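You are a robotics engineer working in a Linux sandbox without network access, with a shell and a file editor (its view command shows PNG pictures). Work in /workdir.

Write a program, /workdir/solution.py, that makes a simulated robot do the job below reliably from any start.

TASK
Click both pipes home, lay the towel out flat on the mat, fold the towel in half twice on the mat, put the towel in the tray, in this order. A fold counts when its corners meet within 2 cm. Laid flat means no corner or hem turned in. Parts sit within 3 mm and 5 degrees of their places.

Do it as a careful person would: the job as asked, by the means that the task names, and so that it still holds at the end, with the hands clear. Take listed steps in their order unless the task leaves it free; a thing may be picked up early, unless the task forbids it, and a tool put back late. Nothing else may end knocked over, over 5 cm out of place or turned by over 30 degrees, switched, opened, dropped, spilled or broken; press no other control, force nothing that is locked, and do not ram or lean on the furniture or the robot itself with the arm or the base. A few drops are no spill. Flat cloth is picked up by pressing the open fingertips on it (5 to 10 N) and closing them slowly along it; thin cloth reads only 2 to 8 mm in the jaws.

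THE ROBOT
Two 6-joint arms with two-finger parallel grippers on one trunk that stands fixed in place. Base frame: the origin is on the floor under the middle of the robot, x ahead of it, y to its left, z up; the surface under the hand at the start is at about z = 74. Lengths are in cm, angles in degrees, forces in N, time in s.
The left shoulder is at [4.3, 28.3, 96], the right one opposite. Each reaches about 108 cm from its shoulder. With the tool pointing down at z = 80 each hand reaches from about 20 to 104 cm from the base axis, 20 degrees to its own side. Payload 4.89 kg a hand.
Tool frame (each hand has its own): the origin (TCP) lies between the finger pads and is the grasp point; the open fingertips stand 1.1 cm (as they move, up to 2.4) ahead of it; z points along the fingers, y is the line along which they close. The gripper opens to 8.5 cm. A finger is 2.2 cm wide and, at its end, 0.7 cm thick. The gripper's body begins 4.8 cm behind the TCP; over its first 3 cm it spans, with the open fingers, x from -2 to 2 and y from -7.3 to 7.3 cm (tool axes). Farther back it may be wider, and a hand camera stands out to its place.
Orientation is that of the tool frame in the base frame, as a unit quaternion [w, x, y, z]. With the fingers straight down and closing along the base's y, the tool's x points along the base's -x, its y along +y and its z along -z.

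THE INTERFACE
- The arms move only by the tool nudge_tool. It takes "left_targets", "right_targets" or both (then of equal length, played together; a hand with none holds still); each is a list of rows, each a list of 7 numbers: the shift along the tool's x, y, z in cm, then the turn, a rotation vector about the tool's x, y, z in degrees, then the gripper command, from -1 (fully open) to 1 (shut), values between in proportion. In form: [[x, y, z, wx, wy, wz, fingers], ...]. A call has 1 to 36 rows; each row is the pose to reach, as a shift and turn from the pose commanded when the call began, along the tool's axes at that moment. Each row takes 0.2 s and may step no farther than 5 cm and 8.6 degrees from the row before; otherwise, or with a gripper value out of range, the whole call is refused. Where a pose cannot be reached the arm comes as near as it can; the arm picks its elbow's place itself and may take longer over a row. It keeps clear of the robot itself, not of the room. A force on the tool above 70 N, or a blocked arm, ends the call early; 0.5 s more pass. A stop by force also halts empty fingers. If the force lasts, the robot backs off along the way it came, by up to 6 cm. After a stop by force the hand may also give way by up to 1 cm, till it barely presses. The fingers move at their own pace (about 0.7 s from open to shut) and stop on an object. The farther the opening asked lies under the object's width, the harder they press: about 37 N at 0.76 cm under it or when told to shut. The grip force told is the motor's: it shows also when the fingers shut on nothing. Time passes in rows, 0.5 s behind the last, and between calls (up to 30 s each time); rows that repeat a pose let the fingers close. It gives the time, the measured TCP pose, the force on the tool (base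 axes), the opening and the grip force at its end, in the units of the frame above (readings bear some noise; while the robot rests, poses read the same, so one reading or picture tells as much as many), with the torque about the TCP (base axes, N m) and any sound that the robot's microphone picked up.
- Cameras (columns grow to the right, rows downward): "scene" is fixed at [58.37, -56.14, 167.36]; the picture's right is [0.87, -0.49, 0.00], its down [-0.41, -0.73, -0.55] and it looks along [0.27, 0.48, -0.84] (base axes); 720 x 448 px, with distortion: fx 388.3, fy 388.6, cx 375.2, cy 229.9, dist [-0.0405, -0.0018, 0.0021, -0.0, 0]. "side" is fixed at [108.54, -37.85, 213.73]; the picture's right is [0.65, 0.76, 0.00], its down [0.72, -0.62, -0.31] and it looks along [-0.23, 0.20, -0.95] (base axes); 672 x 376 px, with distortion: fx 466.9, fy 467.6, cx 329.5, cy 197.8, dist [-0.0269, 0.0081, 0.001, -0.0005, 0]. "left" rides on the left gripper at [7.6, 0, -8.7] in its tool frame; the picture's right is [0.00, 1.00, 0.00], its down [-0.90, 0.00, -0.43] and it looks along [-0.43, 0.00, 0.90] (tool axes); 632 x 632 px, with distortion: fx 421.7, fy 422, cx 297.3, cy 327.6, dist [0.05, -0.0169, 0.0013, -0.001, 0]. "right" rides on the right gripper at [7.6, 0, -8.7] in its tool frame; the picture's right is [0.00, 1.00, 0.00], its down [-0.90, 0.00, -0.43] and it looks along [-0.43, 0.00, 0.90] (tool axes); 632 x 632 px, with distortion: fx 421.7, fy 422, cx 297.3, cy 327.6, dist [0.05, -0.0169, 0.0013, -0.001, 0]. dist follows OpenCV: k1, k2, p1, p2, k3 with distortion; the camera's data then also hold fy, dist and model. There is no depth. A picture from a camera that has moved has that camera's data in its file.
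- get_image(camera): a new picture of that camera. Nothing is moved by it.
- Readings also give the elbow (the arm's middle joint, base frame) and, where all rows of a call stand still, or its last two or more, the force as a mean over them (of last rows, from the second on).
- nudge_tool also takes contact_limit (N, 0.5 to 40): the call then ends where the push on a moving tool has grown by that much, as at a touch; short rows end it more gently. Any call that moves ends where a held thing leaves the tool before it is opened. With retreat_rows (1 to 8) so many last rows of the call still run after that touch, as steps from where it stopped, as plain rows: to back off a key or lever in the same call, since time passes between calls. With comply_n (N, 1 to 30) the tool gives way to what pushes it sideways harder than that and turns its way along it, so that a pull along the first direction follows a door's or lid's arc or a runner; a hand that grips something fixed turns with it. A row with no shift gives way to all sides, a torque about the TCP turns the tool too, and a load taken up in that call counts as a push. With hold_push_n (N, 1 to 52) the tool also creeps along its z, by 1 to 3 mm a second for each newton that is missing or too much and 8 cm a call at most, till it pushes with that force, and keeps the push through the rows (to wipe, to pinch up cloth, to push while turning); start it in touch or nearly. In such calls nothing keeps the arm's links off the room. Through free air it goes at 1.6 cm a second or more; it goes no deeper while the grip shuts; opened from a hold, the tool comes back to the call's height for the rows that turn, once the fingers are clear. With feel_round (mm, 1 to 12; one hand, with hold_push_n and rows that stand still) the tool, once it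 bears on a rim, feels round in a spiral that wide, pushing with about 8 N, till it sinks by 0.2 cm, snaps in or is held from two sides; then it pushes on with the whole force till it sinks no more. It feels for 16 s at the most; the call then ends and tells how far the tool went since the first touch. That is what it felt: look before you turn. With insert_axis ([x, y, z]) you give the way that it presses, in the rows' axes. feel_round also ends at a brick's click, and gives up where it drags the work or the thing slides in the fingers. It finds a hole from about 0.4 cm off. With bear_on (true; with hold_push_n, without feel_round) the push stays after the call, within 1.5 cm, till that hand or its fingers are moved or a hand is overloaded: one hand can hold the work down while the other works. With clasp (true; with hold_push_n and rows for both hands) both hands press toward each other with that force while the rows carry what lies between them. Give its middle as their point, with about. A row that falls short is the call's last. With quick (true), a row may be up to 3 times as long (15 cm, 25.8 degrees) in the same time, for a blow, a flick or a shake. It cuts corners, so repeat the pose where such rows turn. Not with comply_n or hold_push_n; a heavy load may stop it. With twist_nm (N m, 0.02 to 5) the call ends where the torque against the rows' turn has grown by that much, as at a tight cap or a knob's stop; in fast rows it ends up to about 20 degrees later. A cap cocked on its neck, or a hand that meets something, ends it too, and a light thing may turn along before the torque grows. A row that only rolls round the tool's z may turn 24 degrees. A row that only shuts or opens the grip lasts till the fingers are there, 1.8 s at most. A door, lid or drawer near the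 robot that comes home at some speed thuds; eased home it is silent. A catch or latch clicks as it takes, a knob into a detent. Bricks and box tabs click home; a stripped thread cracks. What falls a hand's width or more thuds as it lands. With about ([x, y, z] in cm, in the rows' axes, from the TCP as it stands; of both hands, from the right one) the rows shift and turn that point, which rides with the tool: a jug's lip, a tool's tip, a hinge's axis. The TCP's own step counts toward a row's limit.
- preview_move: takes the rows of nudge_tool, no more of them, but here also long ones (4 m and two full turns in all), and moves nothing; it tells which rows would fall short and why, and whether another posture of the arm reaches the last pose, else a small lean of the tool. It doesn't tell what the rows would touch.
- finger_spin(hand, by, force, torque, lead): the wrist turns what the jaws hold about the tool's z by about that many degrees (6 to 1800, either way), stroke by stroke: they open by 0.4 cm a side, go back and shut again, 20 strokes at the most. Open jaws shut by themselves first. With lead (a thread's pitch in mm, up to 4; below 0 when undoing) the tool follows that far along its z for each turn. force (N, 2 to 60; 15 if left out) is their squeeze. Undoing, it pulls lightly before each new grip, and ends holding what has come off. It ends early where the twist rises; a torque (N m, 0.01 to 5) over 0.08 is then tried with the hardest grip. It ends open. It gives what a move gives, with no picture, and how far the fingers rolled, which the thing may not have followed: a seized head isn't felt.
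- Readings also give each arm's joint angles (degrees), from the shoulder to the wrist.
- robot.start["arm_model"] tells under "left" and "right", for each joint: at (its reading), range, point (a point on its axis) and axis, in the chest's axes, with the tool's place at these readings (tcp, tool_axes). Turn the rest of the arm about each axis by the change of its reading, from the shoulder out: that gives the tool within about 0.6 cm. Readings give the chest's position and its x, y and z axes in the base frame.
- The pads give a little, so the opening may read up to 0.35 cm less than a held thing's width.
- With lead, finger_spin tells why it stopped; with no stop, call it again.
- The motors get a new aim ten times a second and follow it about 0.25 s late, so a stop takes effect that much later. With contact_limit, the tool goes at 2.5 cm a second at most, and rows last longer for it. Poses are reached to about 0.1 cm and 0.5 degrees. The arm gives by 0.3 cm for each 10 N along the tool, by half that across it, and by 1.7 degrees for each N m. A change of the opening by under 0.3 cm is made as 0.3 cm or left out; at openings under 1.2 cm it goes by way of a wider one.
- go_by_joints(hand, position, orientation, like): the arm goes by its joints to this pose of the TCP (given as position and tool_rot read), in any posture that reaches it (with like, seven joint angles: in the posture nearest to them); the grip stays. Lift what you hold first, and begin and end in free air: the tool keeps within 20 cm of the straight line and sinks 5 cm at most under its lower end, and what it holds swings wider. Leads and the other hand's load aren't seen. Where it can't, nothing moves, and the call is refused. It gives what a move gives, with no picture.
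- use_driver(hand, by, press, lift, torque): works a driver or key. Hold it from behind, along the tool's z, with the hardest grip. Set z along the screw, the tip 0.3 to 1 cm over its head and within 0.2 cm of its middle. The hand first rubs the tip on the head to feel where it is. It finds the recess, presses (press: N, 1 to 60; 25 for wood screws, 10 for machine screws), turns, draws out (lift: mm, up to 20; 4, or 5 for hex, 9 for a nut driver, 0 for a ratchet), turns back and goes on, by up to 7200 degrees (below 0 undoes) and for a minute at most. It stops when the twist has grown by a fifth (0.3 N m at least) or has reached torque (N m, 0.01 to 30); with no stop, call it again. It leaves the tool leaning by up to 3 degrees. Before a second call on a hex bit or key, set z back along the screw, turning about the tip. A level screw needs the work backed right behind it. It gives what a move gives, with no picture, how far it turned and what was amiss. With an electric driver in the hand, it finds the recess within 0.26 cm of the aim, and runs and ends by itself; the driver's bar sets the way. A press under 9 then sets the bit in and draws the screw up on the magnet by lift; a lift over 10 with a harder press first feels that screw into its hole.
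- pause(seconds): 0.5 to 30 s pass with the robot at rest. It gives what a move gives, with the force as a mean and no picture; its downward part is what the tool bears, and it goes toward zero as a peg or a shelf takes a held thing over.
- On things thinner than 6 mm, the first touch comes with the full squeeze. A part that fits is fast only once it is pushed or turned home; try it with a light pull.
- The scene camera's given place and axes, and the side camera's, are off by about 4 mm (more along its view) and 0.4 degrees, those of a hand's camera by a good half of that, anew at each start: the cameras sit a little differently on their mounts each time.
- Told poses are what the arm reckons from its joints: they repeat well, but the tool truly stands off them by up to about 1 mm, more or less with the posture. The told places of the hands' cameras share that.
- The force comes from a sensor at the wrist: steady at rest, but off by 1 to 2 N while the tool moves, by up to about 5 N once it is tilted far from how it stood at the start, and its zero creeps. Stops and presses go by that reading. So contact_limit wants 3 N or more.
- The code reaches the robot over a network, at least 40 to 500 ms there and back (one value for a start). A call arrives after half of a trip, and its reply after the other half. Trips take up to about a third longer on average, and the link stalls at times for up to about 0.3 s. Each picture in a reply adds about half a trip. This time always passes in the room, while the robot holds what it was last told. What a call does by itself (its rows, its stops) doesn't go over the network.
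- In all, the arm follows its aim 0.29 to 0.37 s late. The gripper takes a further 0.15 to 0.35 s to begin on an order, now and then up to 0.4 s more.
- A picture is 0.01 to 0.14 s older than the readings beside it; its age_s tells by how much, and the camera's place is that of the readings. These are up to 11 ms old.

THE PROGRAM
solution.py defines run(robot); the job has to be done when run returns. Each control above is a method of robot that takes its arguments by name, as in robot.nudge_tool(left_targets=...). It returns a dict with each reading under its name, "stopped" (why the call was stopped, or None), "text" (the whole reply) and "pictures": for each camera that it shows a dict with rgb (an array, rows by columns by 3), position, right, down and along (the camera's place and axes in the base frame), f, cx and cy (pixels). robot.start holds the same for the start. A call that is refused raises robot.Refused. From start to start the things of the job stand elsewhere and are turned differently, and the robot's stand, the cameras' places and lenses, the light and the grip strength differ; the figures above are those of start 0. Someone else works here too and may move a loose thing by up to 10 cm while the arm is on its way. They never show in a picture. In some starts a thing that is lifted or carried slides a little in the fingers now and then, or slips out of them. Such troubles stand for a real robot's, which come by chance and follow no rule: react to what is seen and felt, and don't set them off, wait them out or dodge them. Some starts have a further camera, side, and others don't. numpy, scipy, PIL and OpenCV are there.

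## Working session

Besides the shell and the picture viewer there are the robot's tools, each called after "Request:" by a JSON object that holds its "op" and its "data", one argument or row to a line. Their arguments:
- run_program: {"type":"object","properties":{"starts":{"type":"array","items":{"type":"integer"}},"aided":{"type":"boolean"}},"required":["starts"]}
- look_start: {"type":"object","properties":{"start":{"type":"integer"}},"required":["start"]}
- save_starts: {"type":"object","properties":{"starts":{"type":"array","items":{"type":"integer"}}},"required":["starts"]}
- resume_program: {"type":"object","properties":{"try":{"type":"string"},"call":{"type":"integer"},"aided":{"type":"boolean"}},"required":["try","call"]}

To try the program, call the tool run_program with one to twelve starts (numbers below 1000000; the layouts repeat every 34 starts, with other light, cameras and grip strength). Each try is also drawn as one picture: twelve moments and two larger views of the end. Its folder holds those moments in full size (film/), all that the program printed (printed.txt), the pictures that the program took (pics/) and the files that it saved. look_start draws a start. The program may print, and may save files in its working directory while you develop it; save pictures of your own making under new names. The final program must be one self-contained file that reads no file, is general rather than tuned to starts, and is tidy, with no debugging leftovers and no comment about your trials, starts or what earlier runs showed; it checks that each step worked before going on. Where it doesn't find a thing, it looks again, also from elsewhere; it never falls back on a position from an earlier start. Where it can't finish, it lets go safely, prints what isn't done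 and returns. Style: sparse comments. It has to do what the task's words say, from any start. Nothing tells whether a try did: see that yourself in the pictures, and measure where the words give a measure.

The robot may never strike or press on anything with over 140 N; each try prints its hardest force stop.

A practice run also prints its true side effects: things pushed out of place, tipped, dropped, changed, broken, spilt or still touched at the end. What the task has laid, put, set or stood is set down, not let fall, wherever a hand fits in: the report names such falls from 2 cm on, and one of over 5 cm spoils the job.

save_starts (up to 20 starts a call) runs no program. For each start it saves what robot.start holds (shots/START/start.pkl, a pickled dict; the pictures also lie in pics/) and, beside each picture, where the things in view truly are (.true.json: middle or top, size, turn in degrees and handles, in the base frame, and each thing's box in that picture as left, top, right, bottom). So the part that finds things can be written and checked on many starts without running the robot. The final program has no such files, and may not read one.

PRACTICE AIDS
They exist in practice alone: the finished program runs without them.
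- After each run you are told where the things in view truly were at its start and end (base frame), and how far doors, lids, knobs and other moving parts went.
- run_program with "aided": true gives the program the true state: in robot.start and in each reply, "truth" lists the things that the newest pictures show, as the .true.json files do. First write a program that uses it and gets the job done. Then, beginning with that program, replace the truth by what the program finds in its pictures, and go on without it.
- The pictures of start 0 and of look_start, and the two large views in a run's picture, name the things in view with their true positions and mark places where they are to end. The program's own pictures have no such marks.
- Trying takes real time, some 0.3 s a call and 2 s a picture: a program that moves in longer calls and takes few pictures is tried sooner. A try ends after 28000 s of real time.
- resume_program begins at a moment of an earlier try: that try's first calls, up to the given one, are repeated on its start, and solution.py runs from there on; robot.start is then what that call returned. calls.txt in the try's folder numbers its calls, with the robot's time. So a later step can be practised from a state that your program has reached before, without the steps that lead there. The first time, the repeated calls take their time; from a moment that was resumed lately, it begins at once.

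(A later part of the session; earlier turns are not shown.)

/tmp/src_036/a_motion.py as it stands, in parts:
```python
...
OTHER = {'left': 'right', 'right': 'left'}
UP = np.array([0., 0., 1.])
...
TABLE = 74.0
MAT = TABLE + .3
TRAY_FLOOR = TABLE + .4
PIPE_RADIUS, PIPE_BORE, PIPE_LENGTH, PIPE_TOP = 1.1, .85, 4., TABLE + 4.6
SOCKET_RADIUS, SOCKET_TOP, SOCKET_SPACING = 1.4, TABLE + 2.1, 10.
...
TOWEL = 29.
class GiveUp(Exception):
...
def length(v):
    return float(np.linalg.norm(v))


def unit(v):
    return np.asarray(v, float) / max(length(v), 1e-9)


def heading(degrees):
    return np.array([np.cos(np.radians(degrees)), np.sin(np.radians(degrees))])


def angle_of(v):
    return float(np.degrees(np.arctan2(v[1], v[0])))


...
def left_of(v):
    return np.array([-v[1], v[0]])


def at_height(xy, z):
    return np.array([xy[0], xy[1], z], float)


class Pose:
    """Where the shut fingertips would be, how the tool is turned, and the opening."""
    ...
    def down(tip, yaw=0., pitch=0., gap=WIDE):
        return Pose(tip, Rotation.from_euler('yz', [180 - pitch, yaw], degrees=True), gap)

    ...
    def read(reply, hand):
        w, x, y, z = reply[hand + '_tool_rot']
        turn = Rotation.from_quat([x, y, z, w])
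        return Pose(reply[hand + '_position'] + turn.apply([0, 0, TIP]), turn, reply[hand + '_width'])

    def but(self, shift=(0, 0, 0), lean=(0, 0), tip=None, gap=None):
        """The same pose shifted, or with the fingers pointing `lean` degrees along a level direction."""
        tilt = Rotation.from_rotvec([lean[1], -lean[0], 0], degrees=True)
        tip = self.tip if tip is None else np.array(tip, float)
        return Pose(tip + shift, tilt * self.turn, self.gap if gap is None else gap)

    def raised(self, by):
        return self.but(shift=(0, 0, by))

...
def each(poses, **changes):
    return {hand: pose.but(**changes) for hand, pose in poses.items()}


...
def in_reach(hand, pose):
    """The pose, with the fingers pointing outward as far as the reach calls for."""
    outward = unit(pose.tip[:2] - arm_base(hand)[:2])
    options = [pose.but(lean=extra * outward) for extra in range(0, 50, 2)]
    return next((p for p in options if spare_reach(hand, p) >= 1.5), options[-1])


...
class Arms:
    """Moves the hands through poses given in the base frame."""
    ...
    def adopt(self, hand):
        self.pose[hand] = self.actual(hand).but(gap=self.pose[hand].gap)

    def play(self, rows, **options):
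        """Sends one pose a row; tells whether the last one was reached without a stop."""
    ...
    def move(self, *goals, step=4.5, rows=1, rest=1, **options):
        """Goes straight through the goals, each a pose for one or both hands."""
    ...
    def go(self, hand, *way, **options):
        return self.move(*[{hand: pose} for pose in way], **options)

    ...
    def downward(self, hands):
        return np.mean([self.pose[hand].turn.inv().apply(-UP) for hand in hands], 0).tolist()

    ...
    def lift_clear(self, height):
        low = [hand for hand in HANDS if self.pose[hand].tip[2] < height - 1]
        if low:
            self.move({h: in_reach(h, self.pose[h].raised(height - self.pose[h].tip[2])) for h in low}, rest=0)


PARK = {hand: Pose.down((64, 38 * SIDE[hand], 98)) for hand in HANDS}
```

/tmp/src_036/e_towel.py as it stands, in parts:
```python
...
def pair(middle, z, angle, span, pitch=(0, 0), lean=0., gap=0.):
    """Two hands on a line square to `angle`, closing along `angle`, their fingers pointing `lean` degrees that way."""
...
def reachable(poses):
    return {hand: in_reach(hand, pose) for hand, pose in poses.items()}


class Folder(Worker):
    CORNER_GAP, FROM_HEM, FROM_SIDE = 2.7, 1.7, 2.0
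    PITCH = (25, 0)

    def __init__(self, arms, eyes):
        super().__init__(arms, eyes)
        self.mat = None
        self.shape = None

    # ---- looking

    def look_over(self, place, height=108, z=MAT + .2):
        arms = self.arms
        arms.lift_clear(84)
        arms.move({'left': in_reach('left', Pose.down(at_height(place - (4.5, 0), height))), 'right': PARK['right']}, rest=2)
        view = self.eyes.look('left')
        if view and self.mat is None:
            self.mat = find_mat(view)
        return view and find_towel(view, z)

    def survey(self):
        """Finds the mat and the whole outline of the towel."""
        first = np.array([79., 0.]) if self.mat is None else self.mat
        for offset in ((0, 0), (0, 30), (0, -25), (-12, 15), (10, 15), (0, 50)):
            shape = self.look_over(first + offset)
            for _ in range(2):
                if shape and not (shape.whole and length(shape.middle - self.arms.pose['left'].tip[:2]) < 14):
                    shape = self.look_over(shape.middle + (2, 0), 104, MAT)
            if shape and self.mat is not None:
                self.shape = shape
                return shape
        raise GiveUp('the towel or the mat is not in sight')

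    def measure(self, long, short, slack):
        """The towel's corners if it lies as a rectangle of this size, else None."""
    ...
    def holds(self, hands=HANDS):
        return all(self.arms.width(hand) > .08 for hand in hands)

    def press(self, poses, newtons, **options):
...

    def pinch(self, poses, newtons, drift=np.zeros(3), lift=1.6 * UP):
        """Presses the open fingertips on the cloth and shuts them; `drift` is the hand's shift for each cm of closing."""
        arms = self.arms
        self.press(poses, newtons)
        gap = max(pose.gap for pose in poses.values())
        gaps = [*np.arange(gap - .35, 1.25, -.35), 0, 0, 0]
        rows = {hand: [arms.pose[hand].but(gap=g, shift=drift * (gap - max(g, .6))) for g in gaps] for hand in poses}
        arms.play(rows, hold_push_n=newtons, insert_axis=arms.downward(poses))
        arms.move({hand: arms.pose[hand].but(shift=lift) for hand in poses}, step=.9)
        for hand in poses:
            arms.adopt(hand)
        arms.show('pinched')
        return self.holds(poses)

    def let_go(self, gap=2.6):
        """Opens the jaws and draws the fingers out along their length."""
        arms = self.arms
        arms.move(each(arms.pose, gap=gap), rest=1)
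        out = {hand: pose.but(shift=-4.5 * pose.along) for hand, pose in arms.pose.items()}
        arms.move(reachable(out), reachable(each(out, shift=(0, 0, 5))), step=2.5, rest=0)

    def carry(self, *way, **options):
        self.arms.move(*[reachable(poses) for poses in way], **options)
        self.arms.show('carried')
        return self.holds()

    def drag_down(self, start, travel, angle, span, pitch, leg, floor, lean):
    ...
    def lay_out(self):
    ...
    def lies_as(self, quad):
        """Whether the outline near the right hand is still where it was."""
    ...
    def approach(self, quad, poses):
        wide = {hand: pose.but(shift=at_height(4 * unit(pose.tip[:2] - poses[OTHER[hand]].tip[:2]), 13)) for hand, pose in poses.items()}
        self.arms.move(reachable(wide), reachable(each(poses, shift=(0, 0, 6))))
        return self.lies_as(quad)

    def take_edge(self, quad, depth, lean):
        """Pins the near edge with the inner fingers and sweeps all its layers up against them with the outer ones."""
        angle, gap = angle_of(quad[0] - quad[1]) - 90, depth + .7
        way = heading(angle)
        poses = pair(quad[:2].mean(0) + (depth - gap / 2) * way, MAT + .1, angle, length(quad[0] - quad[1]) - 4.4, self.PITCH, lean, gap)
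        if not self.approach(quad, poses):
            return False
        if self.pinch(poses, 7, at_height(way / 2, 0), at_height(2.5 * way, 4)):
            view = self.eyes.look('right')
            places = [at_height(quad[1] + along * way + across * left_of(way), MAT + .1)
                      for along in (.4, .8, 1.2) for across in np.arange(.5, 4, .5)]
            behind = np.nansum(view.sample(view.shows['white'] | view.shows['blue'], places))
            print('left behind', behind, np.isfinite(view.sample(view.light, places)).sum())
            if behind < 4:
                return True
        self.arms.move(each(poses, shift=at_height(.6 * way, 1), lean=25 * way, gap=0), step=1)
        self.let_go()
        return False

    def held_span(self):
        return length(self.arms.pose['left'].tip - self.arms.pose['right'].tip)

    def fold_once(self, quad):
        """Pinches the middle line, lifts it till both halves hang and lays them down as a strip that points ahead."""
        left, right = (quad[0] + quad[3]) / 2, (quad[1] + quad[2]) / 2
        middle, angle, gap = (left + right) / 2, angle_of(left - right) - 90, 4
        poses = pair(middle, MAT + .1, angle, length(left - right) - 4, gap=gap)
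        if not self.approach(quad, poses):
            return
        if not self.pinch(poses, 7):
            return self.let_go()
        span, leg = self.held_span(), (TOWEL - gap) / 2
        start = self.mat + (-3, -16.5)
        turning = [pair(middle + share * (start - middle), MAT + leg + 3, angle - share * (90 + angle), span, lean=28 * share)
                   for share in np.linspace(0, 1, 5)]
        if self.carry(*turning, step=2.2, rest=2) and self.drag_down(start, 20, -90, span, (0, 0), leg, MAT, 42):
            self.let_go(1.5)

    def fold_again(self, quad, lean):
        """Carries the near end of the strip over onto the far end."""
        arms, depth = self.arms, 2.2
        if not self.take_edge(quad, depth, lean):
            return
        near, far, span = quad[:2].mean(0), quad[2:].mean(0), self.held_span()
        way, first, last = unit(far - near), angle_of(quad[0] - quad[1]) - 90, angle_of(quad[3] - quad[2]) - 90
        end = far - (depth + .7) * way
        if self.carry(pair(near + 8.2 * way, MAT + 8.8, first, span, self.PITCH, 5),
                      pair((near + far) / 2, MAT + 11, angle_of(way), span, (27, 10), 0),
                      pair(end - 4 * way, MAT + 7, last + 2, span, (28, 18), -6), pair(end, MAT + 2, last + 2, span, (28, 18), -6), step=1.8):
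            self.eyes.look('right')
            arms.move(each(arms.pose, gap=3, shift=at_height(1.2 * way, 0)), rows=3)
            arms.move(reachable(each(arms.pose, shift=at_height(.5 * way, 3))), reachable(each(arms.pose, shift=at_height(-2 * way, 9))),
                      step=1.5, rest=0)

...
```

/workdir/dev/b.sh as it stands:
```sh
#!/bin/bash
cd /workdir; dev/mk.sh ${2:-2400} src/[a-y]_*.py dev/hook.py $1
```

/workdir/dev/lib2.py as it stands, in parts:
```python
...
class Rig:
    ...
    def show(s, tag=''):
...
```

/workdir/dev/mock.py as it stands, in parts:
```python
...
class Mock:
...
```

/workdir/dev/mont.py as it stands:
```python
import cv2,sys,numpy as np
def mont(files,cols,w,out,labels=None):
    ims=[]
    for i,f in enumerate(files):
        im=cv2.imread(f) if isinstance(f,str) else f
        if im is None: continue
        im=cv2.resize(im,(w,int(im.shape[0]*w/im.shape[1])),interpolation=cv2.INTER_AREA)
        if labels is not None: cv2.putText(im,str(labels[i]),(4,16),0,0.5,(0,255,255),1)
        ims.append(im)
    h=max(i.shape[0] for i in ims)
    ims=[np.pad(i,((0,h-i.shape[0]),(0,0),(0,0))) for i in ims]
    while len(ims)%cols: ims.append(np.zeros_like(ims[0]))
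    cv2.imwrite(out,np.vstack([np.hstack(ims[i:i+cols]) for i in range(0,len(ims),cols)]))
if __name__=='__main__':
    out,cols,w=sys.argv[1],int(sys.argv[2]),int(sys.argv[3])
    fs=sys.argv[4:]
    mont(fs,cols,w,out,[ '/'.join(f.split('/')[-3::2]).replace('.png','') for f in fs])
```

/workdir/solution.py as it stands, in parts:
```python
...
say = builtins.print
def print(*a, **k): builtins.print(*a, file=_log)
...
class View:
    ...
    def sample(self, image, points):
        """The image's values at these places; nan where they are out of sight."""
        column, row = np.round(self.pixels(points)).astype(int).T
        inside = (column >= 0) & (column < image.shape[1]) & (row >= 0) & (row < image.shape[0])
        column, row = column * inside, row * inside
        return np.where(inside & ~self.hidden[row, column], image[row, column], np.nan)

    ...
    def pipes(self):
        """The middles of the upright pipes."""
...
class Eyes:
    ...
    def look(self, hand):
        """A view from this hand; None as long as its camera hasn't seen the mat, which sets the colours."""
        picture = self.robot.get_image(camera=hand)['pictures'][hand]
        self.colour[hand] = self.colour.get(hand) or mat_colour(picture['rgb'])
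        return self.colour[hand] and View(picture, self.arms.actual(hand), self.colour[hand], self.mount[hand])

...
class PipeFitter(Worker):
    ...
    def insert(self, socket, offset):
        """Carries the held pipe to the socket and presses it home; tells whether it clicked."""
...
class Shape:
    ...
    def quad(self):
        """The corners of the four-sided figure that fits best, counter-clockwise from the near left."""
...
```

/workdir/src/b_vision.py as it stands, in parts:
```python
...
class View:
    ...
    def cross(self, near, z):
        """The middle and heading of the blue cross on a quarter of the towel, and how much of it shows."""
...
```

```bash
cd /workdir && python3 - <<'EOF'
s=open('src/e_towel.py').read()

s=s.replace('''        arms.lift_clear(84)
        arms.move({'left': in_reach('left', Pose.down(at_height(place - (4.5, 0), height))), 'right': PARK['right']}, rest=2)
        view = self.eyes.look('left')
''','''        hand = 'left' if self.mat is None or place[1] > 12 else 'right'
        arms.lift_clear(84)
        arms.move({hand: in_reach(hand, Pose.down(at_height(place - (4.5, 0), height))), OTHER[hand]: PARK[OTHER[hand]]}, rest=2)
        view = self.eyes.look(hand)
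''')
s=s.replace("length(shape.middle - self.arms.pose['left'].tip[:2]) < 14","length(shape.middle - shape.view.hand.tip[:2]) < 14")

a=s.index('    def pinch('); b=s.index('    def let_go(')
s=s[:a]+'''    def pinch(self, poses, newtons, way=np.zeros(2), lift=1.6 * UP):
        """Presses the open fingertips on the cloth and shuts them. With `way`, the finger on that side stays
        put and pins the cloth, while the other one sweeps along the mat and pushes every layer up against it."""
        arms = self.arms
        self.press(poses, newtons)
        gap = max(pose.gap for pose in poses.values())
        steps = [(g, gap - max(g, .6)) for g in [*np.arange(gap - .35, 1.25, -.35), 0, 0, 0]]
        rows = {hand: [arms.pose[hand].but(gap=g, shift=at_height(shut / 2 * way, 0), lean=.85 * shut * way) for g, shut in steps]
                for hand in poses}
        arms.play(rows, hold_push_n=newtons, insert_axis=arms.downward(poses))
        arms.move({hand: arms.pose[hand].but(shift=lift, gap=0) for hand in poses}, step=.9)
        for hand in poses:
            arms.adopt(hand)
        arms.show('pinched')
        return self.holds(poses)

'''+s[b:]

s=s.replace('''        self.arms.show('carried')
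        return self.holds()
''','''        self.arms.show('carried')
        return self.holds(way[0])
''')
a=s.index('    def take_edge('); b=s.index('    def held_span(')
s=s[:a]+s[b:]
s=s.replace('start = self.mat + (-3, -16.5)','start = self.mat + (-1, -16.5)')
a=s.index('    def fold_again(')
s=s[:a]+'''    def fold_again(self, quad):
        """Carries the near end of the strip over onto the far end."""
        arms, depth = self.arms, self.DEPTH
        near, far = quad[:2].mean(0), quad[2:].mean(0)
        way, first, last = unit(far - near), angle_of(quad[0] - quad[1]) - 90, angle_of(quad[3] - quad[2]) - 90
        poses = pair(near + (depth - self.EDGE_GAP / 2) * way, MAT + .1, first, length(quad[0] - quad[1]) - 4.4, (25, 0), 3, self.EDGE_GAP)
        if not self.approach(quad, poses):
            return
        if not self.pinch(poses, 10, heading(first), at_height(3 * way, 3.5)):
            return self.let_go(5)
        span, middle = self.held_span(), (near + far) / 2
        if not self.carry(pair(middle - 4 * way, MAT + 7, first, span, (25, 0), 5), pair(middle + way, MAT + 8.5, angle_of(way), span, (27, 5)),
                          pair(middle + 5 * way, MAT + 7, last, span, (28, 10), -4), step=1.8):
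            return self.let_go(5)
        shift = self.edge_shift(self.eyes.look('right'), quad[2], quad[3])
        end = far - (depth + .3 + shift) * way
        self.carry(pair(end - 1.2 * way, MAT + 4.5, last, span, (28, 10), -6), pair(end, MAT + 2, last, span, (28, 10), -6), step=1.8)
        self.eyes.look('right')
        arms.move(each(arms.pose, gap=5.5, shift=at_height(2.4 * way, 0)), rows=4, rest=2)
        self.eyes.look('right')
        arms.move(*[reachable(each(arms.pose, shift=at_height(ahead * way, rise))) for ahead, rise in ((1.5, 1.5), (1.5, 4), (-1, 10))],
                  step=1, rest=0)

    def edge_shift(self, view, start, end):
        """How far the first part of an edge has moved inward."""
        inward, depths = left_of(unit(end - start)), np.arange(-3, 4, .1)
        shifts = []
        for share in np.linspace(.1, .4, 7):
            places = [at_height(start + share * (end - start) + depth * inward, MAT + .3) for depth in depths]
            cloth = view.sample(view.shows['white'] | view.shows['blue'], places)
            if cloth[0] == 0 and (cloth == 1).any():
                shifts.append(depths[np.argmax(cloth == 1)])
        print('edge shift', np.round(shifts, 1))
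        return float(np.median(shifts)) if len(shifts) > 2 else 0.

    def top_offset(self, quad):
        """How far the top layer's free corner lies from the outline's."""
        middle, angle, shown = self.shape.view.cross(quad.mean(0), MAT + .6)
        offset = middle + TOWEL / 4 * (heading(angle) - heading(angle + 90)) - quad[2]
        print('# top', offset.round(1), angle, round(shown, 2))
        return length(offset) if shown > .88 else np.inf

    # ---- putting away

    def sight_basin(self, near, offsets):
        """Finds the tray's basin by its two pipes."""
        for offset in offsets:
            arms = self.arms
            arms.go('right', in_reach('right', Pose.down(at_height(near + offset, 101), gap=arms.pose['right'].gap)), step=2.5, rest=2)
            basin = self.eyes.look('right').basin()
            print('basin', basin)
            if basin:
                return basin
        raise GiveUp('the tray is not in sight')

    def tray_stands_at(self, basin, angle):
        view, ahead = self.eyes.look('right'), heading(angle)
        rim = [(basin - 11.1 * ahead + across * left_of(ahead), ahead) for across in range(-9, 10)]
        rim += [(basin + along * ahead + 11 * side * left_of(ahead), -side * left_of(ahead)) for along in range(-9, 4) for side in (1, -1)]
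        inside, outside = (view.sample(view.shows['table'] | view.shows['mat'], [at_height(point + depth * way, TRAY_RIM) for point, way in rim])
                           for depth in (1.5, -1.5))
        print('tray check', np.nanmean(inside), np.nanmean(outside), np.isfinite(inside).sum(), np.isfinite(outside).sum())
        return np.nanmean(inside) < .15 and np.nanmean(outside) > .5

    def stow(self, quad, basin, angle):
        """Takes the folded towel by its open side and lays it in the tray; gives where the basin is."""
        arms, depth, ahead = self.arms, self.DEPTH + .2, unit(quad[2] - quad[1])
        way, gap, leg = left_of(ahead), depth + .7, TOWEL / 2 - depth + .5
        grip = Pose.down(at_height(quad[1:3].mean(0) + ahead + (depth - gap / 2) * way, MAT + .1), angle_of(ahead), 0, gap).but(lean=4 * way)
        arms.move({'left': PARK['left'], 'right': in_reach('right', grip.raised(14))}, {'left': PARK['left'], 'right': grip.raised(8)})
        if not self.lies_as(quad):
            return None
        if not (self.pinch({'right': grip}, 12, way, at_height(2 * way, 4))
                and self.carry({'right': arms.pose['right'].but(shift=at_height(5 * way, 15))}, step=2.2, rest=0)):
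            return self.let_go(5)
        at = lambda across, rise, lean=0., gap=0.: {'right': Pose.down(at_height(
            basin + 1.3 * heading(angle) + across * heading(angle + 90), TRAY_FLOOR + rise), angle, 0, gap).but(lean=lean * heading(angle + 90))}
        for _ in range(3):
            if not self.carry(at(8, 19), at(8, leg + 6), step=2.5, rest=3):
                return self.let_go(5)
            if self.tray_stands_at(basin, angle):
                break
            basin, angle = self.sight_basin(basin, ((9, -14), (9, -22), (9, -6), (2, -14), (14, -14)))
        self.carry(at(8, leg + .5, 5), at(4.5, leg - 1, 15), at(1, .62 * leg, 20), at(-2.4, 3, 15), at(-3.3, 1.8, 10), step=1.5)
        arms.move(at(-3.3, 1.8, 10, 6), rest=3)
        arms.move(at(-3.8, 5, 10, 6), at(-3.8, 10, 5, 6), step=1.5, rest=0)
        return basin, angle

    def lies_in_tray(self, basin, angle):
        self.arms.go('right', Pose.down(at_height(basin - (1, 0), 97)), rest=2)
        view = self.eyes.look('right')
        basin, angle = view.basin() or (basin, angle)
        middle, turn, shown = view.cross(basin, TRAY_FLOOR + .6)
        offset = np.abs([(middle - basin) @ heading(angle + side) for side in (0, 90)])
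        print('# in tray', offset.round(1), turn, round(shown, 2))
        return shown > .85 and offset.max() < 3.6
'''
s=s.replace("    PITCH = (25, 0)\n","    DEPTH, EDGE_GAP = 4.6, 5.3\n")
open('src/e_towel.py','w').write(s)
s=open('src/a_motion.py').read()
s=s.replace("TRAY_FLOOR = TABLE + .4\n","TRAY_FLOOR, TRAY_RIM = TABLE + .4, TABLE + 2.8\n")
open('src/a_motion.py','w').write(s)
EOF
cat > dev/r_full.py <<'EOF'
def run(robot):
    arms = Arms(robot); eyes = Eyes(robot, arms)
    arms.lift_clear(100); arms.go('left', PARK['left'], rest=0)
    n = PipeFitter(arms, eyes).run()
    f = Folder(arms, eyes); done = None
    q = f.lay_out()
    if q is not None:
        f.fold_once(q); f.survey(); q = f.measure(TOWEL, TOWEL / 2, 1.8)
    if q is not None:
        f.fold_again(q); f.survey(); q = f.measure(TOWEL / 2, TOWEL / 2, 2.5)
    if q is not None:
        f.top_offset(q)
        done = f.stow(q, *f.sight_basin(np.array([73.1, -32.8]), ((0, 0), (0, 10))))
        done = done and f.lies_in_tray(*done)
    say(n, done)
EOF
dev/b.sh dev/r_full.py; cat > /tmp/mk3.py <<'EOF'
import sys; sys.path.insert(0,'/workdir/dev')
from mock import *
os.chdir('/tmp'); g=runpy.run_path('/workdir/solution.py')
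G=g['run'].__globals__
m=Mock(lambda s,c:s.pic); m.thick=.2; m.pic='/workdir/runs/029_start0/pics/066_left.png'
arms=G['Arms'](m); eyes=G['Eyes'](m,arms); eyes.look('right'); f=G['Folder'](arms,eyes)
mv=arms.move
def chk(*goals,**k):
    for goal in goals:
        for h,p in goal.items():
            if G['spare_reach'](h,p)<1: print('REACH',h,p.tip.round(1),round(G['spare_reach'](h,p),1))
    return mv(*goals,**k)
arms.move=chk
G['View'].fingers=lambda self: np.zeros(self.light.shape,bool)
f.survey(); q=f.measure(29,29,2); f.fold_once(q); print(m.r['clock'])
la=f.lies_as; f.lies_as=lambda q: la(q) or True
m.pic='/workdir/runs/030_start0/pics/087_left.png'; f.survey(); q=f.measure(29,14.5,2); f.fold_again(q+(2.5,0)); print(m.r['clock'])
m.pic='/workdir/runs/034_start0/pics/108_left.png'; f.survey(); q=f.measure(14.5,14.5,2); f.top_offset(q)
m.pic='/workdir/runs/043_start113/pics/183_right.png'
d=f.stow(q+(2.5,0),*f.sight_basin(np.array([73.1,-32.8]),((0,0),))); print(d, m.r['clock'], f.lies_in_tray(*d))
EOF
python3 /tmp/mk3.py; grep -e '#' -e basin -e 'tray check' -e 'edge shift' /tmp/log.txt
```

```text
26.9
56.4
(array([ 72.39978583, -32.51351261]), -0.030722244773711174) 91.5 True
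edge shift [2.1 2.1 2.3 2.3 2.5 2.5 2.5]
# top [-0.9 -0.5] -2 1.0
basin (array([ 72.39978583, -32.51351261]), -0.030722244773711174)
tray check 0.0 1.0 45 45
# in tray [0.2 1.3] 2 1.0
```

Request:
{"op": "run_program", "data": {
  "starts": [120,121,122,123,124,125,126,127],
  "aided": true
}}

```text
start 120: the program ran to its end; ended at 319 s after 147 calls; force stops 0; side effects: none; picture: runs/048_start120/film.png
truly, at the start (base frame, cm): overflow pipe middle [97.2, -28.2, 76.6], turned 176.0 degrees; overflow pipe middle [96.7, -35.2, 76.6], turned 176.0 degrees; towel middle [77.6, 34.7, 75.7], its own corners [[74.4, 43.0, 74.1], [81.9, 38.4, 74.1], [79.9, 20.9, 74.5], [66.4, 36.3, 74.2]], 32% lying open; mat top [79.0, 1.7, 74.3], turned -90.0 degrees; wet tray top [73.1, -32.8, 74.4], turned -90.0 degrees
truly, at the end (base frame, cm): overflow pipe middle [86.5, -27.9, 76.4], turned 176.0 degrees; overflow pipe middle [86.5, -37.9, 76.4], turned 176.0 degrees; towel middle [72.8, -33.4, 75.1], its own corners [[79.2, -40.7, 74.6], [79.6, -40.1, 76.4], [76.9, -39.9, 78.0], [79.0, -40.5, 74.5]], 25% lying open; mat top [79.0, 1.7, 74.3], turned -90.0 degrees; wet tray top [72.7, -32.9, 74.4], turned -90.0 degrees; tray middle [75.5, -32.9, 75.4], turned -90.0 degrees; pipe holder middle [97.0, -31.8, 74.8], turned -94.0 degrees; leaflet middle [112.6, -27.4, 87.3], turned -95.0 degrees
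2 True

start 121: the program ran to its end; ended at 299 s after 150 calls; force stops 0; side effects: none; picture: runs/048_start121/film.png
truly, at the start (base frame, cm): overflow pipe middle [94.8, -23.2, 76.6], turned -174.0 degrees; overflow pipe middle [95.6, -30.2, 76.6], turned -174.0 degrees; towel middle [77.6, 34.7, 75.7], its own corners [[74.4, 43.0, 74.1], [81.9, 38.4, 74.1], [79.9, 20.9, 74.5], [66.4, 36.3, 74.2]], 32% lying open; mat top [79.0, 1.7, 74.3], turned -90.0 degrees; wet tray top [73.1, -32.8, 74.4], turned -90.0 degrees
truly, at the end (base frame, cm): overflow pipe middle [87.0, -28.0, 76.4], turned -174.0 degrees; overflow pipe middle [86.9, -38.0, 76.4], turned -174.0 degrees; towel middle [73.2, -33.4, 75.1], its own corners [[78.8, -40.6, 75.3], [79.5, -40.2, 77.4], [78.4, -40.3, 77.8], [78.3, -40.2, 74.5]], 26% lying open; mat top [79.0, 1.7, 74.3], turned -90.0 degrees; wet tray top [73.1, -32.9, 74.4], turned -90.0 degrees; tray middle [75.9, -33.0, 75.4], turned -90.0 degrees; pipe holder middle [95.2, -26.7, 74.8], turned -84.0 degrees
2 True

start 122: the program ran to its end; ended at 270 s after 138 calls; force stops 0; side effects: none; picture: runs/048_start122/film.png
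truly, at the start (base frame, cm): overflow pipe middle [95.2, -25.3, 76.6], turned -160.0 degrees; overflow pipe middle [97.6, -31.9, 76.6], turned -160.0 degrees; towel middle [77.6, 34.7, 75.7], its own corners [[74.4, 43.0, 74.1], [81.9, 38.4, 74.1], [79.9, 20.9, 74.5], [66.4, 36.3, 74.2]], 32% lying open; mat top [79.0, 1.7, 74.3], turned -90.0 degrees; wet tray top [73.1, -32.8, 74.4], turned -90.0 degrees; tray middle [76.0, -32.8, 75.4], turned -90.0 degrees; pipe holder middle [96.4, -28.6, 74.8], turned -70.0 degrees
truly, at the end (base frame, cm): overflow pipe middle [87.0, -27.9, 76.4], turned -160.0 degrees; overflow pipe middle [87.0, -37.9, 76.4], turned -167.0 degrees; towel middle [73.7, -33.2, 74.9], its own corners [[79.9, -40.7, 74.6], [80.2, -40.4, 75.0], [79.6, -40.2, 75.8], [79.8, -40.4, 74.5]], 25% lying open; mat top [79.0, 1.7, 74.3], turned -90.0 degrees; wet tray top [73.2, -32.8, 74.4], turned -90.0 degrees; tray middle [76.0, -32.8, 75.4], turned -90.0 degrees; pipe holder middle [96.4, -28.6, 74.8], turned -70.0 degrees
2 True

start 123: the program ran to its end; ended at 312 s after 146 calls; force stops 0; side effects: none; picture: runs/048_start123/film.png
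truly, at the start (base frame, cm): overflow pipe middle [96.7, -26.7, 76.6], turned 170.0 degrees; overflow pipe middle [95.5, -33.6, 76.6], turned 170.0 degrees; towel middle [77.6, 34.7, 75.7], its own corners [[74.4, 43.0, 74.1], [81.9, 38.4, 74.1], [79.9, 20.9, 74.5], [66.4, 36.3, 74.2]], 32% lying open; mat top [79.0, 1.7, 74.3], turned -90.0 degrees; wet tray top [73.1, -32.8, 74.4], turned -90.0 degrees; tray middle [76.0, -32.8, 75.4], turned -90.0 degrees; pipe holder middle [96.1, -30.2, 74.8], turned -100.0 degrees
truly, at the end (base frame, cm): overflow pipe middle [87.0, -27.7, 76.4], turned 170.0 degrees; overflow pipe middle [87.0, -37.7, 76.4], turned 170.0 degrees; towel middle [72.8, -33.6, 74.9], its own corners [[79.3, -39.6, 74.7], [80.4, -40.6, 75.1], [79.4, -40.6, 74.8], [79.5, -39.6, 74.5]], 27% lying open; mat top [79.0, 1.7, 74.3], turned -90.0 degrees; wet tray top [73.1, -32.7, 74.4], turned -90.0 degrees; tray middle [76.0, -32.7, 75.4], turned -90.0 degrees; pipe holder middle [96.1, -29.9, 74.8], turned -101.0 degrees
2 True

start 124: the program ran to its end; ended at 262 s after 139 calls; force stops 0; side effects: none; picture: runs/048_start124/film.png
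truly, at the start (base frame, cm): overflow pipe middle [95.6, -23.0, 76.6], turned 169.0 degrees; overflow pipe middle [94.3, -29.9, 76.6], turned 169.0 degrees; towel middle [77.6, 34.7, 75.7], its own corners [[74.4, 43.0, 74.1], [81.9, 38.4, 74.1], [79.9, 20.9, 74.5], [66.4, 36.3, 74.2]], 32% lying open; mat top [79.0, 1.7, 74.3], turned -90.0 degrees; wet tray top [73.1, -32.8, 74.4], turned -90.0 degrees; tray middle [76.0, -32.8, 75.4], turned -90.0 degrees; pipe holder middle [95.0, -26.5, 74.8], turned -101.0 degrees
truly, at the end (base frame, cm): overflow pipe middle [87.0, -27.8, 76.4], turned 169.0 degrees; overflow pipe middle [87.0, -37.8, 76.4], turned 169.0 degrees; towel middle [73.1, -33.2, 75.0], its own corners [[78.5, -40.5, 74.6], [80.6, -40.5, 74.5], [79.5, -40.6, 75.2], [78.4, -40.4, 74.5]], 26% lying open; mat top [79.0, 1.7, 74.3], turned -90.0 degrees; wet tray top [73.2, -32.8, 74.4], turned -90.0 degrees; tray middle [76.0, -32.8, 75.4], turned -90.0 degrees; pipe holder middle [95.0, -26.5, 74.8], turned -101.0 degrees
2 True

start 125: the program ran to its end; ended at 307 s after 149 calls; force stops 0; side effects: none; picture: runs/048_start125/film.png
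truly, at the start (base frame, cm): overflow pipe middle [96.9, -27.3, 76.6], turned 174.0 degrees; overflow pipe middle [96.2, -34.2, 76.6], turned 174.0 degrees; towel middle [77.6, 34.7, 75.7], its own corners [[74.4, 43.0, 74.1], [81.9, 38.4, 74.1], [79.9, 20.9, 74.5], [66.4, 36.3, 74.2]], 32% lying open; mat top [79.0, 1.7, 74.3], turned -90.0 degrees; wet tray top [73.1, -32.8, 74.4], turned -90.0 degrees
truly, at the end (base frame, cm): overflow pipe middle [86.6, -27.4, 76.4], turned 174.0 degrees; overflow pipe middle [86.7, -37.4, 76.4], turned 166.0 degrees; towel middle [72.6, -33.0, 74.9], its own corners [[78.4, -40.2, 74.6], [79.4, -40.9, 75.1], [77.3, -40.7, 77.0], [78.2, -40.1, 74.5]], 27% lying open; mat top [79.0, 1.7, 74.3], turned -90.0 degrees; wet tray top [72.8, -32.5, 74.4], turned -89.0 degrees; tray middle [75.7, -32.5, 75.4], turned -89.0 degrees; pipe holder middle [96.5, -30.7, 74.8], turned -96.0 degrees; leaflet middle [112.4, -33.7, 87.3], turned -85.0 degrees
2 True

start 126: the program ran to its end; ended at 245 s after 137 calls; force stops 0; side effects: none; picture: runs/048_start126/film.png
truly, at the start (base frame, cm): overflow pipe middle [96.4, -26.4, 76.6], turned -170.0 degrees; overflow pipe middle [97.6, -33.3, 76.6], turned -170.0 degrees; towel middle [77.6, 34.7, 75.7], its own corners [[74.4, 43.0, 74.1], [81.9, 38.4, 74.1], [79.9, 20.9, 74.5], [66.4, 36.3, 74.2]], 32% lying open; mat top [79.0, 1.7, 74.3], turned -90.0 degrees; wet tray top [73.1, -32.8, 74.4], turned -90.0 degrees; tray middle [76.0, -32.8, 75.4], turned -90.0 degrees; pipe holder middle [97.0, -29.8, 74.8], turned -80.0 degrees
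truly, at the end (base frame, cm): overflow pipe middle [87.0, -27.7, 76.4], turned -169.0 degrees; overflow pipe middle [87.1, -37.7, 76.4], turned -170.0 degrees; towel middle [73.0, -33.0, 75.0], its own corners [[80.1, -39.4, 74.6], [80.5, -39.7, 74.6], [77.9, -39.9, 77.1], [79.7, -39.4, 74.5]], 26% lying open; mat top [79.0, 1.7, 74.3], turned -90.0 degrees; wet tray top [73.2, -32.7, 74.4], turned -90.0 degrees; tray middle [76.0, -32.7, 75.4], turned -90.0 degrees; pipe holder middle [97.0, -29.8, 74.8], turned -80.0 degrees
2 True

start 127: the program ran to its end; ended at 266 s after 136 calls; force stops 0; side effects: none; picture: runs/048_start127/film.png
truly, at the start (base frame, cm): overflow pipe middle [95.9, -26.1, 76.6], turned 174.0 degrees; overflow pipe middle [95.2, -33.0, 76.6], turned 174.0 degrees; towel middle [77.6, 34.7, 75.7], its own corners [[74.4, 43.0, 74.1], [81.9, 38.4, 74.1], [79.9, 20.9, 74.5], [66.4, 36.3, 74.2]], 32% lying open; mat top [79.0, 1.7, 74.3], turned -90.0 degrees; wet tray top [73.1, -32.8, 74.4], turned -90.0 degrees
truly, at the end (base frame, cm): overflow pipe middle [87.0, -27.8, 76.4], turned 174.0 degrees; overflow pipe middle [87.0, -37.8, 76.4], turned 174.0 degrees; towel middle [73.8, -33.7, 75.0], its own corners [[80.0, -40.1, 74.6], [82.3, -40.2, 74.8], [76.3, -40.6, 76.9], [79.8, -40.2, 74.5]], 26% lying open; mat top [79.0, 1.7, 74.3], turned -90.0 degrees; wet tray top [73.2, -32.8, 74.4], turned -90.0 degrees; tray middle [76.0, -32.8, 75.4], turned -90.0 degrees; pipe holder middle [95.6, -29.6, 74.8], turned -96.0 degrees
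2 True
```

```bash
cd /workdir && python3 dev/s.py 048; grep -h -e 'edge shift' -e 'tray check' runs/048*/log.txt
```

```text
120 heap w0.19 w0.19/0.19 span 22.3 flat(d3.0 s1.2 0.4) flat(d1.3 s0.3 0.3) flat(d0.3 s0.3 0.3) w0.27/0.27 strip(0.4,0.4 dx0.0 dy0.3) w0.65/0.32 sq(max2.4 -0.1,-0.3 -0.8,0.3 -2.0,0.2) # top [-1.1 -0.2] 0 0.85 w0.81 # in tray [0.2 0.6] -4 1.0 END(max4.2)
121 heap w0.2 w0.2/0.2 span 22.4 flat(d3.1 s1.6 0.3) flat(d1.8 s0.9 0.4) flat(d1.0 s0.4 0.3) w0.2/0.24 NOT ARRIVED 219.9 None {'left': [-0.0, -1.0, -5.8], 'right': [0.0, -0.1, -5.1]} strip(0.3,0.6 dx-0.2 dy0.2) w0.24/0.51 sq(max1.8 0.2,-0.3 0.9,-0.2 -0.1,-0.1) # top [-0.9 -0.5] -2 0.83 w0.75 # in tray [0.1 0.4] -6 1.0 END(max3.3)
122 heap w0.16 w0.16/0.16 span 23.3 flat(d2.0 s0.6 0.6) flat(d0.7 s0.4 0.3) w0.2/0.24 NOT ARRIVED 194.3 None {'left': [-0.0, -1.0, -5.9], 'right': [-0.0, -0.1, -5.0]} strip(0.5,0.5 dx-0.3 dy0.3) w0.4/0.56 sq(max2.2 0.0,-0.2 -0.9,0.3 -0.9,0.8) # top [-0.3 -0.2] 0 1.0 w0.76 # in tray [0.4 0.4] -2 1.0 END(max1.3)
123 heap w0.15 w0.21/0.15 span 23.3 flat(d3.0 s1.3 0.2) flat(d1.3 s0.7 0.2) flat(d0.8 s0.5 0.2) w0.21/0.25 NOT ARRIVED 231.8 None {'left': [0.1, -1.0, -5.8], 'right': [-0.1, -0.0, -5.0]} strip(0.4,0.5 dx-0.3 dy0.3) w0.4/1.01 sq(max1.8 -0.1,-0.2 0.4,-0.4 -0.1,0.1) # top [-0.8  0.2] -2 0.97 w0.65 # in tray [0.1 0.7] 0 1.0 END(max1.5)
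124 heap w0.2 w0.24/0.2 span 23.5 flat(d3.6 s1.4 0.2) flat(d1.6 s0.8 0.2) w0.24/0.24 NOT ARRIVED 188.6 None {'left': [0.0, -0.9, -5.8], 'right': [-0.0, -0.1, -5.0]} strip(0.6,1.2 dx-0.2 dy0.2) w0.36/0.65 sq(max2.3 0.2,-0.5 1.5,-0.4 0.4,-0.1) # top [-0.8 -0.2] -2 0.9 w0.83 # in tray [0.5 0.4] -4 1.0 END(max2.2)
125 heap w0.24 w0.32/0.24 span 22.1 flat(d2.0 s0.8 0.4) flat(d0.5 s0.6 0.2) w0.2/0.24 NOT ARRIVED 214.8 None {'left': [0.1, -0.9, -5.9], 'right': [0.0, 0.1, -5.1]} strip(0.4,0.4 dx-0.2 dy0.3) w0.36/0.68 sq(max2.2 0.2,-0.1 0.7,-1.0 -0.2,-0.8) # top [-1.3 -0.4] -6 0.84 w0.72 # in tray [0.1 0.5] -8 1.0 END(max2.8)
126 heap w0.16 w0.16/0.16 span 22.5 flat(d3.0 s1.2 0.5) flat(d1.3 s0.4 0.3) w0.24/0.24 NOT ARRIVED 173.4 None {'left': [-0.1, -1.0, -5.9], 'right': [-0.1, -0.1, -5.1]} strip(1.4,0.6 dx-0.7 dy0.1) w0.64/0.36 sq(max3.0 0.3,-0.2 0.5,0.5 -2.0,0.2) # top [-0.7 -0.6] 0 0.95 w0.76 # in tray [0.2 0.4] 0 1.0 END(max3.6)
127 heap w0.16 w0.12/0.16 span 23.4 flat(d1.7 s0.6 0.6) flat(d0.6 s0.4 0.4) w0.24/0.24 NOT ARRIVED 192.9 None {'left': [-0.0, -1.0, -5.9], 'right': [-0.1, -0.1, -4.9]} strip(0.4,0.5 dx-0.4 dy0.1) w0.4/1.12 sq(max4.2 0.1,-0.2 -1.6,-0.5 -3.7,-0.2) # top [-5.3 -0.5] -2 0.81 w0.72 # in tray [1.6 0.5] 4 0.98 END(max6.4)
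edge shift [0.1]
tray check 0.0 1.0 32 13
edge shift [-0.1 -0.1]
tray check 0.0 0.6153846153846154 32 13
edge shift [-0.4]
tray check 0.0 0.6153846153846154 31 13
edge shift [0.4 0.5]
tray check 0.0 0.6153846153846154 30 13
edge shift [-0.1  0.   0.   0.1]
tray check 0.0 0.6153846153846154 32 13
edge shift [0. 0.]
tray check 0.0 0.3076923076923077 31 13
tray check 0.0 0.38461538461538464 30 13
tray check 0.0 0.38461538461538464 31 13
edge shift [0.]
tray check 0.0 0.6923076923076923 31 13
edge shift [-0.2 -0.1 -0.1 -0.1]
tray check 0.0 0.6153846153846154 32 13
```

```bash
cd /workdir && cat > dev/pk.py <<'EOF'
"""pk.py run cols width idx,idx,... [starts]: pictures counted from the end of each try"""
import sys,glob,subprocess
fs=[]
for d in sorted(glob.glob(f'/workdir/runs/{sys.argv[1]}_start*')):
    if len(sys.argv)>5 and d.split('start')[-1] not in sys.argv[5:]: continue
    p=sorted(glob.glob(d+'/pics/*.png'))
    fs+=[p[int(i)] for i in sys.argv[4].split(',')]
subprocess.run(['python3','/workdir/dev/mont.py','/workdir/dev/m.png',sys.argv[2],sys.argv[3],*fs])
EOF
python3 dev/pk.py 048 5 380 -8,-7,-6,-5,-1 120 121 122 127; grep -A14 "pinched.*w0.4 .*w1.12" runs/048_start127/log.txt | grep -e TRUTH -e carried | cut -c1-190
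```

```text
carried t 218.7 | l [83.36, 4.43, 81.27] F[0.7, -3.7, 0.7] w0.4 | r [83.39, -5.6, 81.26] F[-0.7, 2.7, -1.1] w1.12  
      TRUTH 218.7 towel ([[93.2, -8.0, 75.3], [83.2, -7.9, 81.7], [83.2, -7.5, 80.9], [93.1, -7.8, 75.0]], 'top', 83.3, 'D', [11.9, 0.9, 11.5, 0.4, 11.5, 12.0])
carried t 220.8 | l [88.14, 4.35, 76.29] F[1.0, -5.1, 2.4] w0.4 | r [88.26, -5.71, 76.34] F[-0.8, 2.2, -0.7] w1.04  
      TRUTH 220.8 towel ([[93.2, -8.0, 75.3], [88.1, -8.0, 76.8], [88.2, -7.7, 76.1], [93.1, -7.8, 75.0]], 'top', 78.5, 'D', [5.3, 0.8, 5.0, 0.4, 5.1, 5.3])
      TRUTH 223.1 towel ([[93.7, -8.0, 75.0], [91.8, -8.3, 76.7], [89.9, -8.0, 76.5], [93.6, -7.8, 74.7]], 'top', 76.7, 'D', [2.6, 1.9, 4.1, 0.4, 4.1, 2.7])
      TRUTH 230.3 towel ([[93.7, -8.0, 75.0], [92.0, -8.3, 76.8], [89.9, -8.0, 76.5], [93.6, -7.8, 74.6]], 'top', 76.8, 'D', [2.5, 2.1, 4.2, 0.5, 4.1, 2.8])
```

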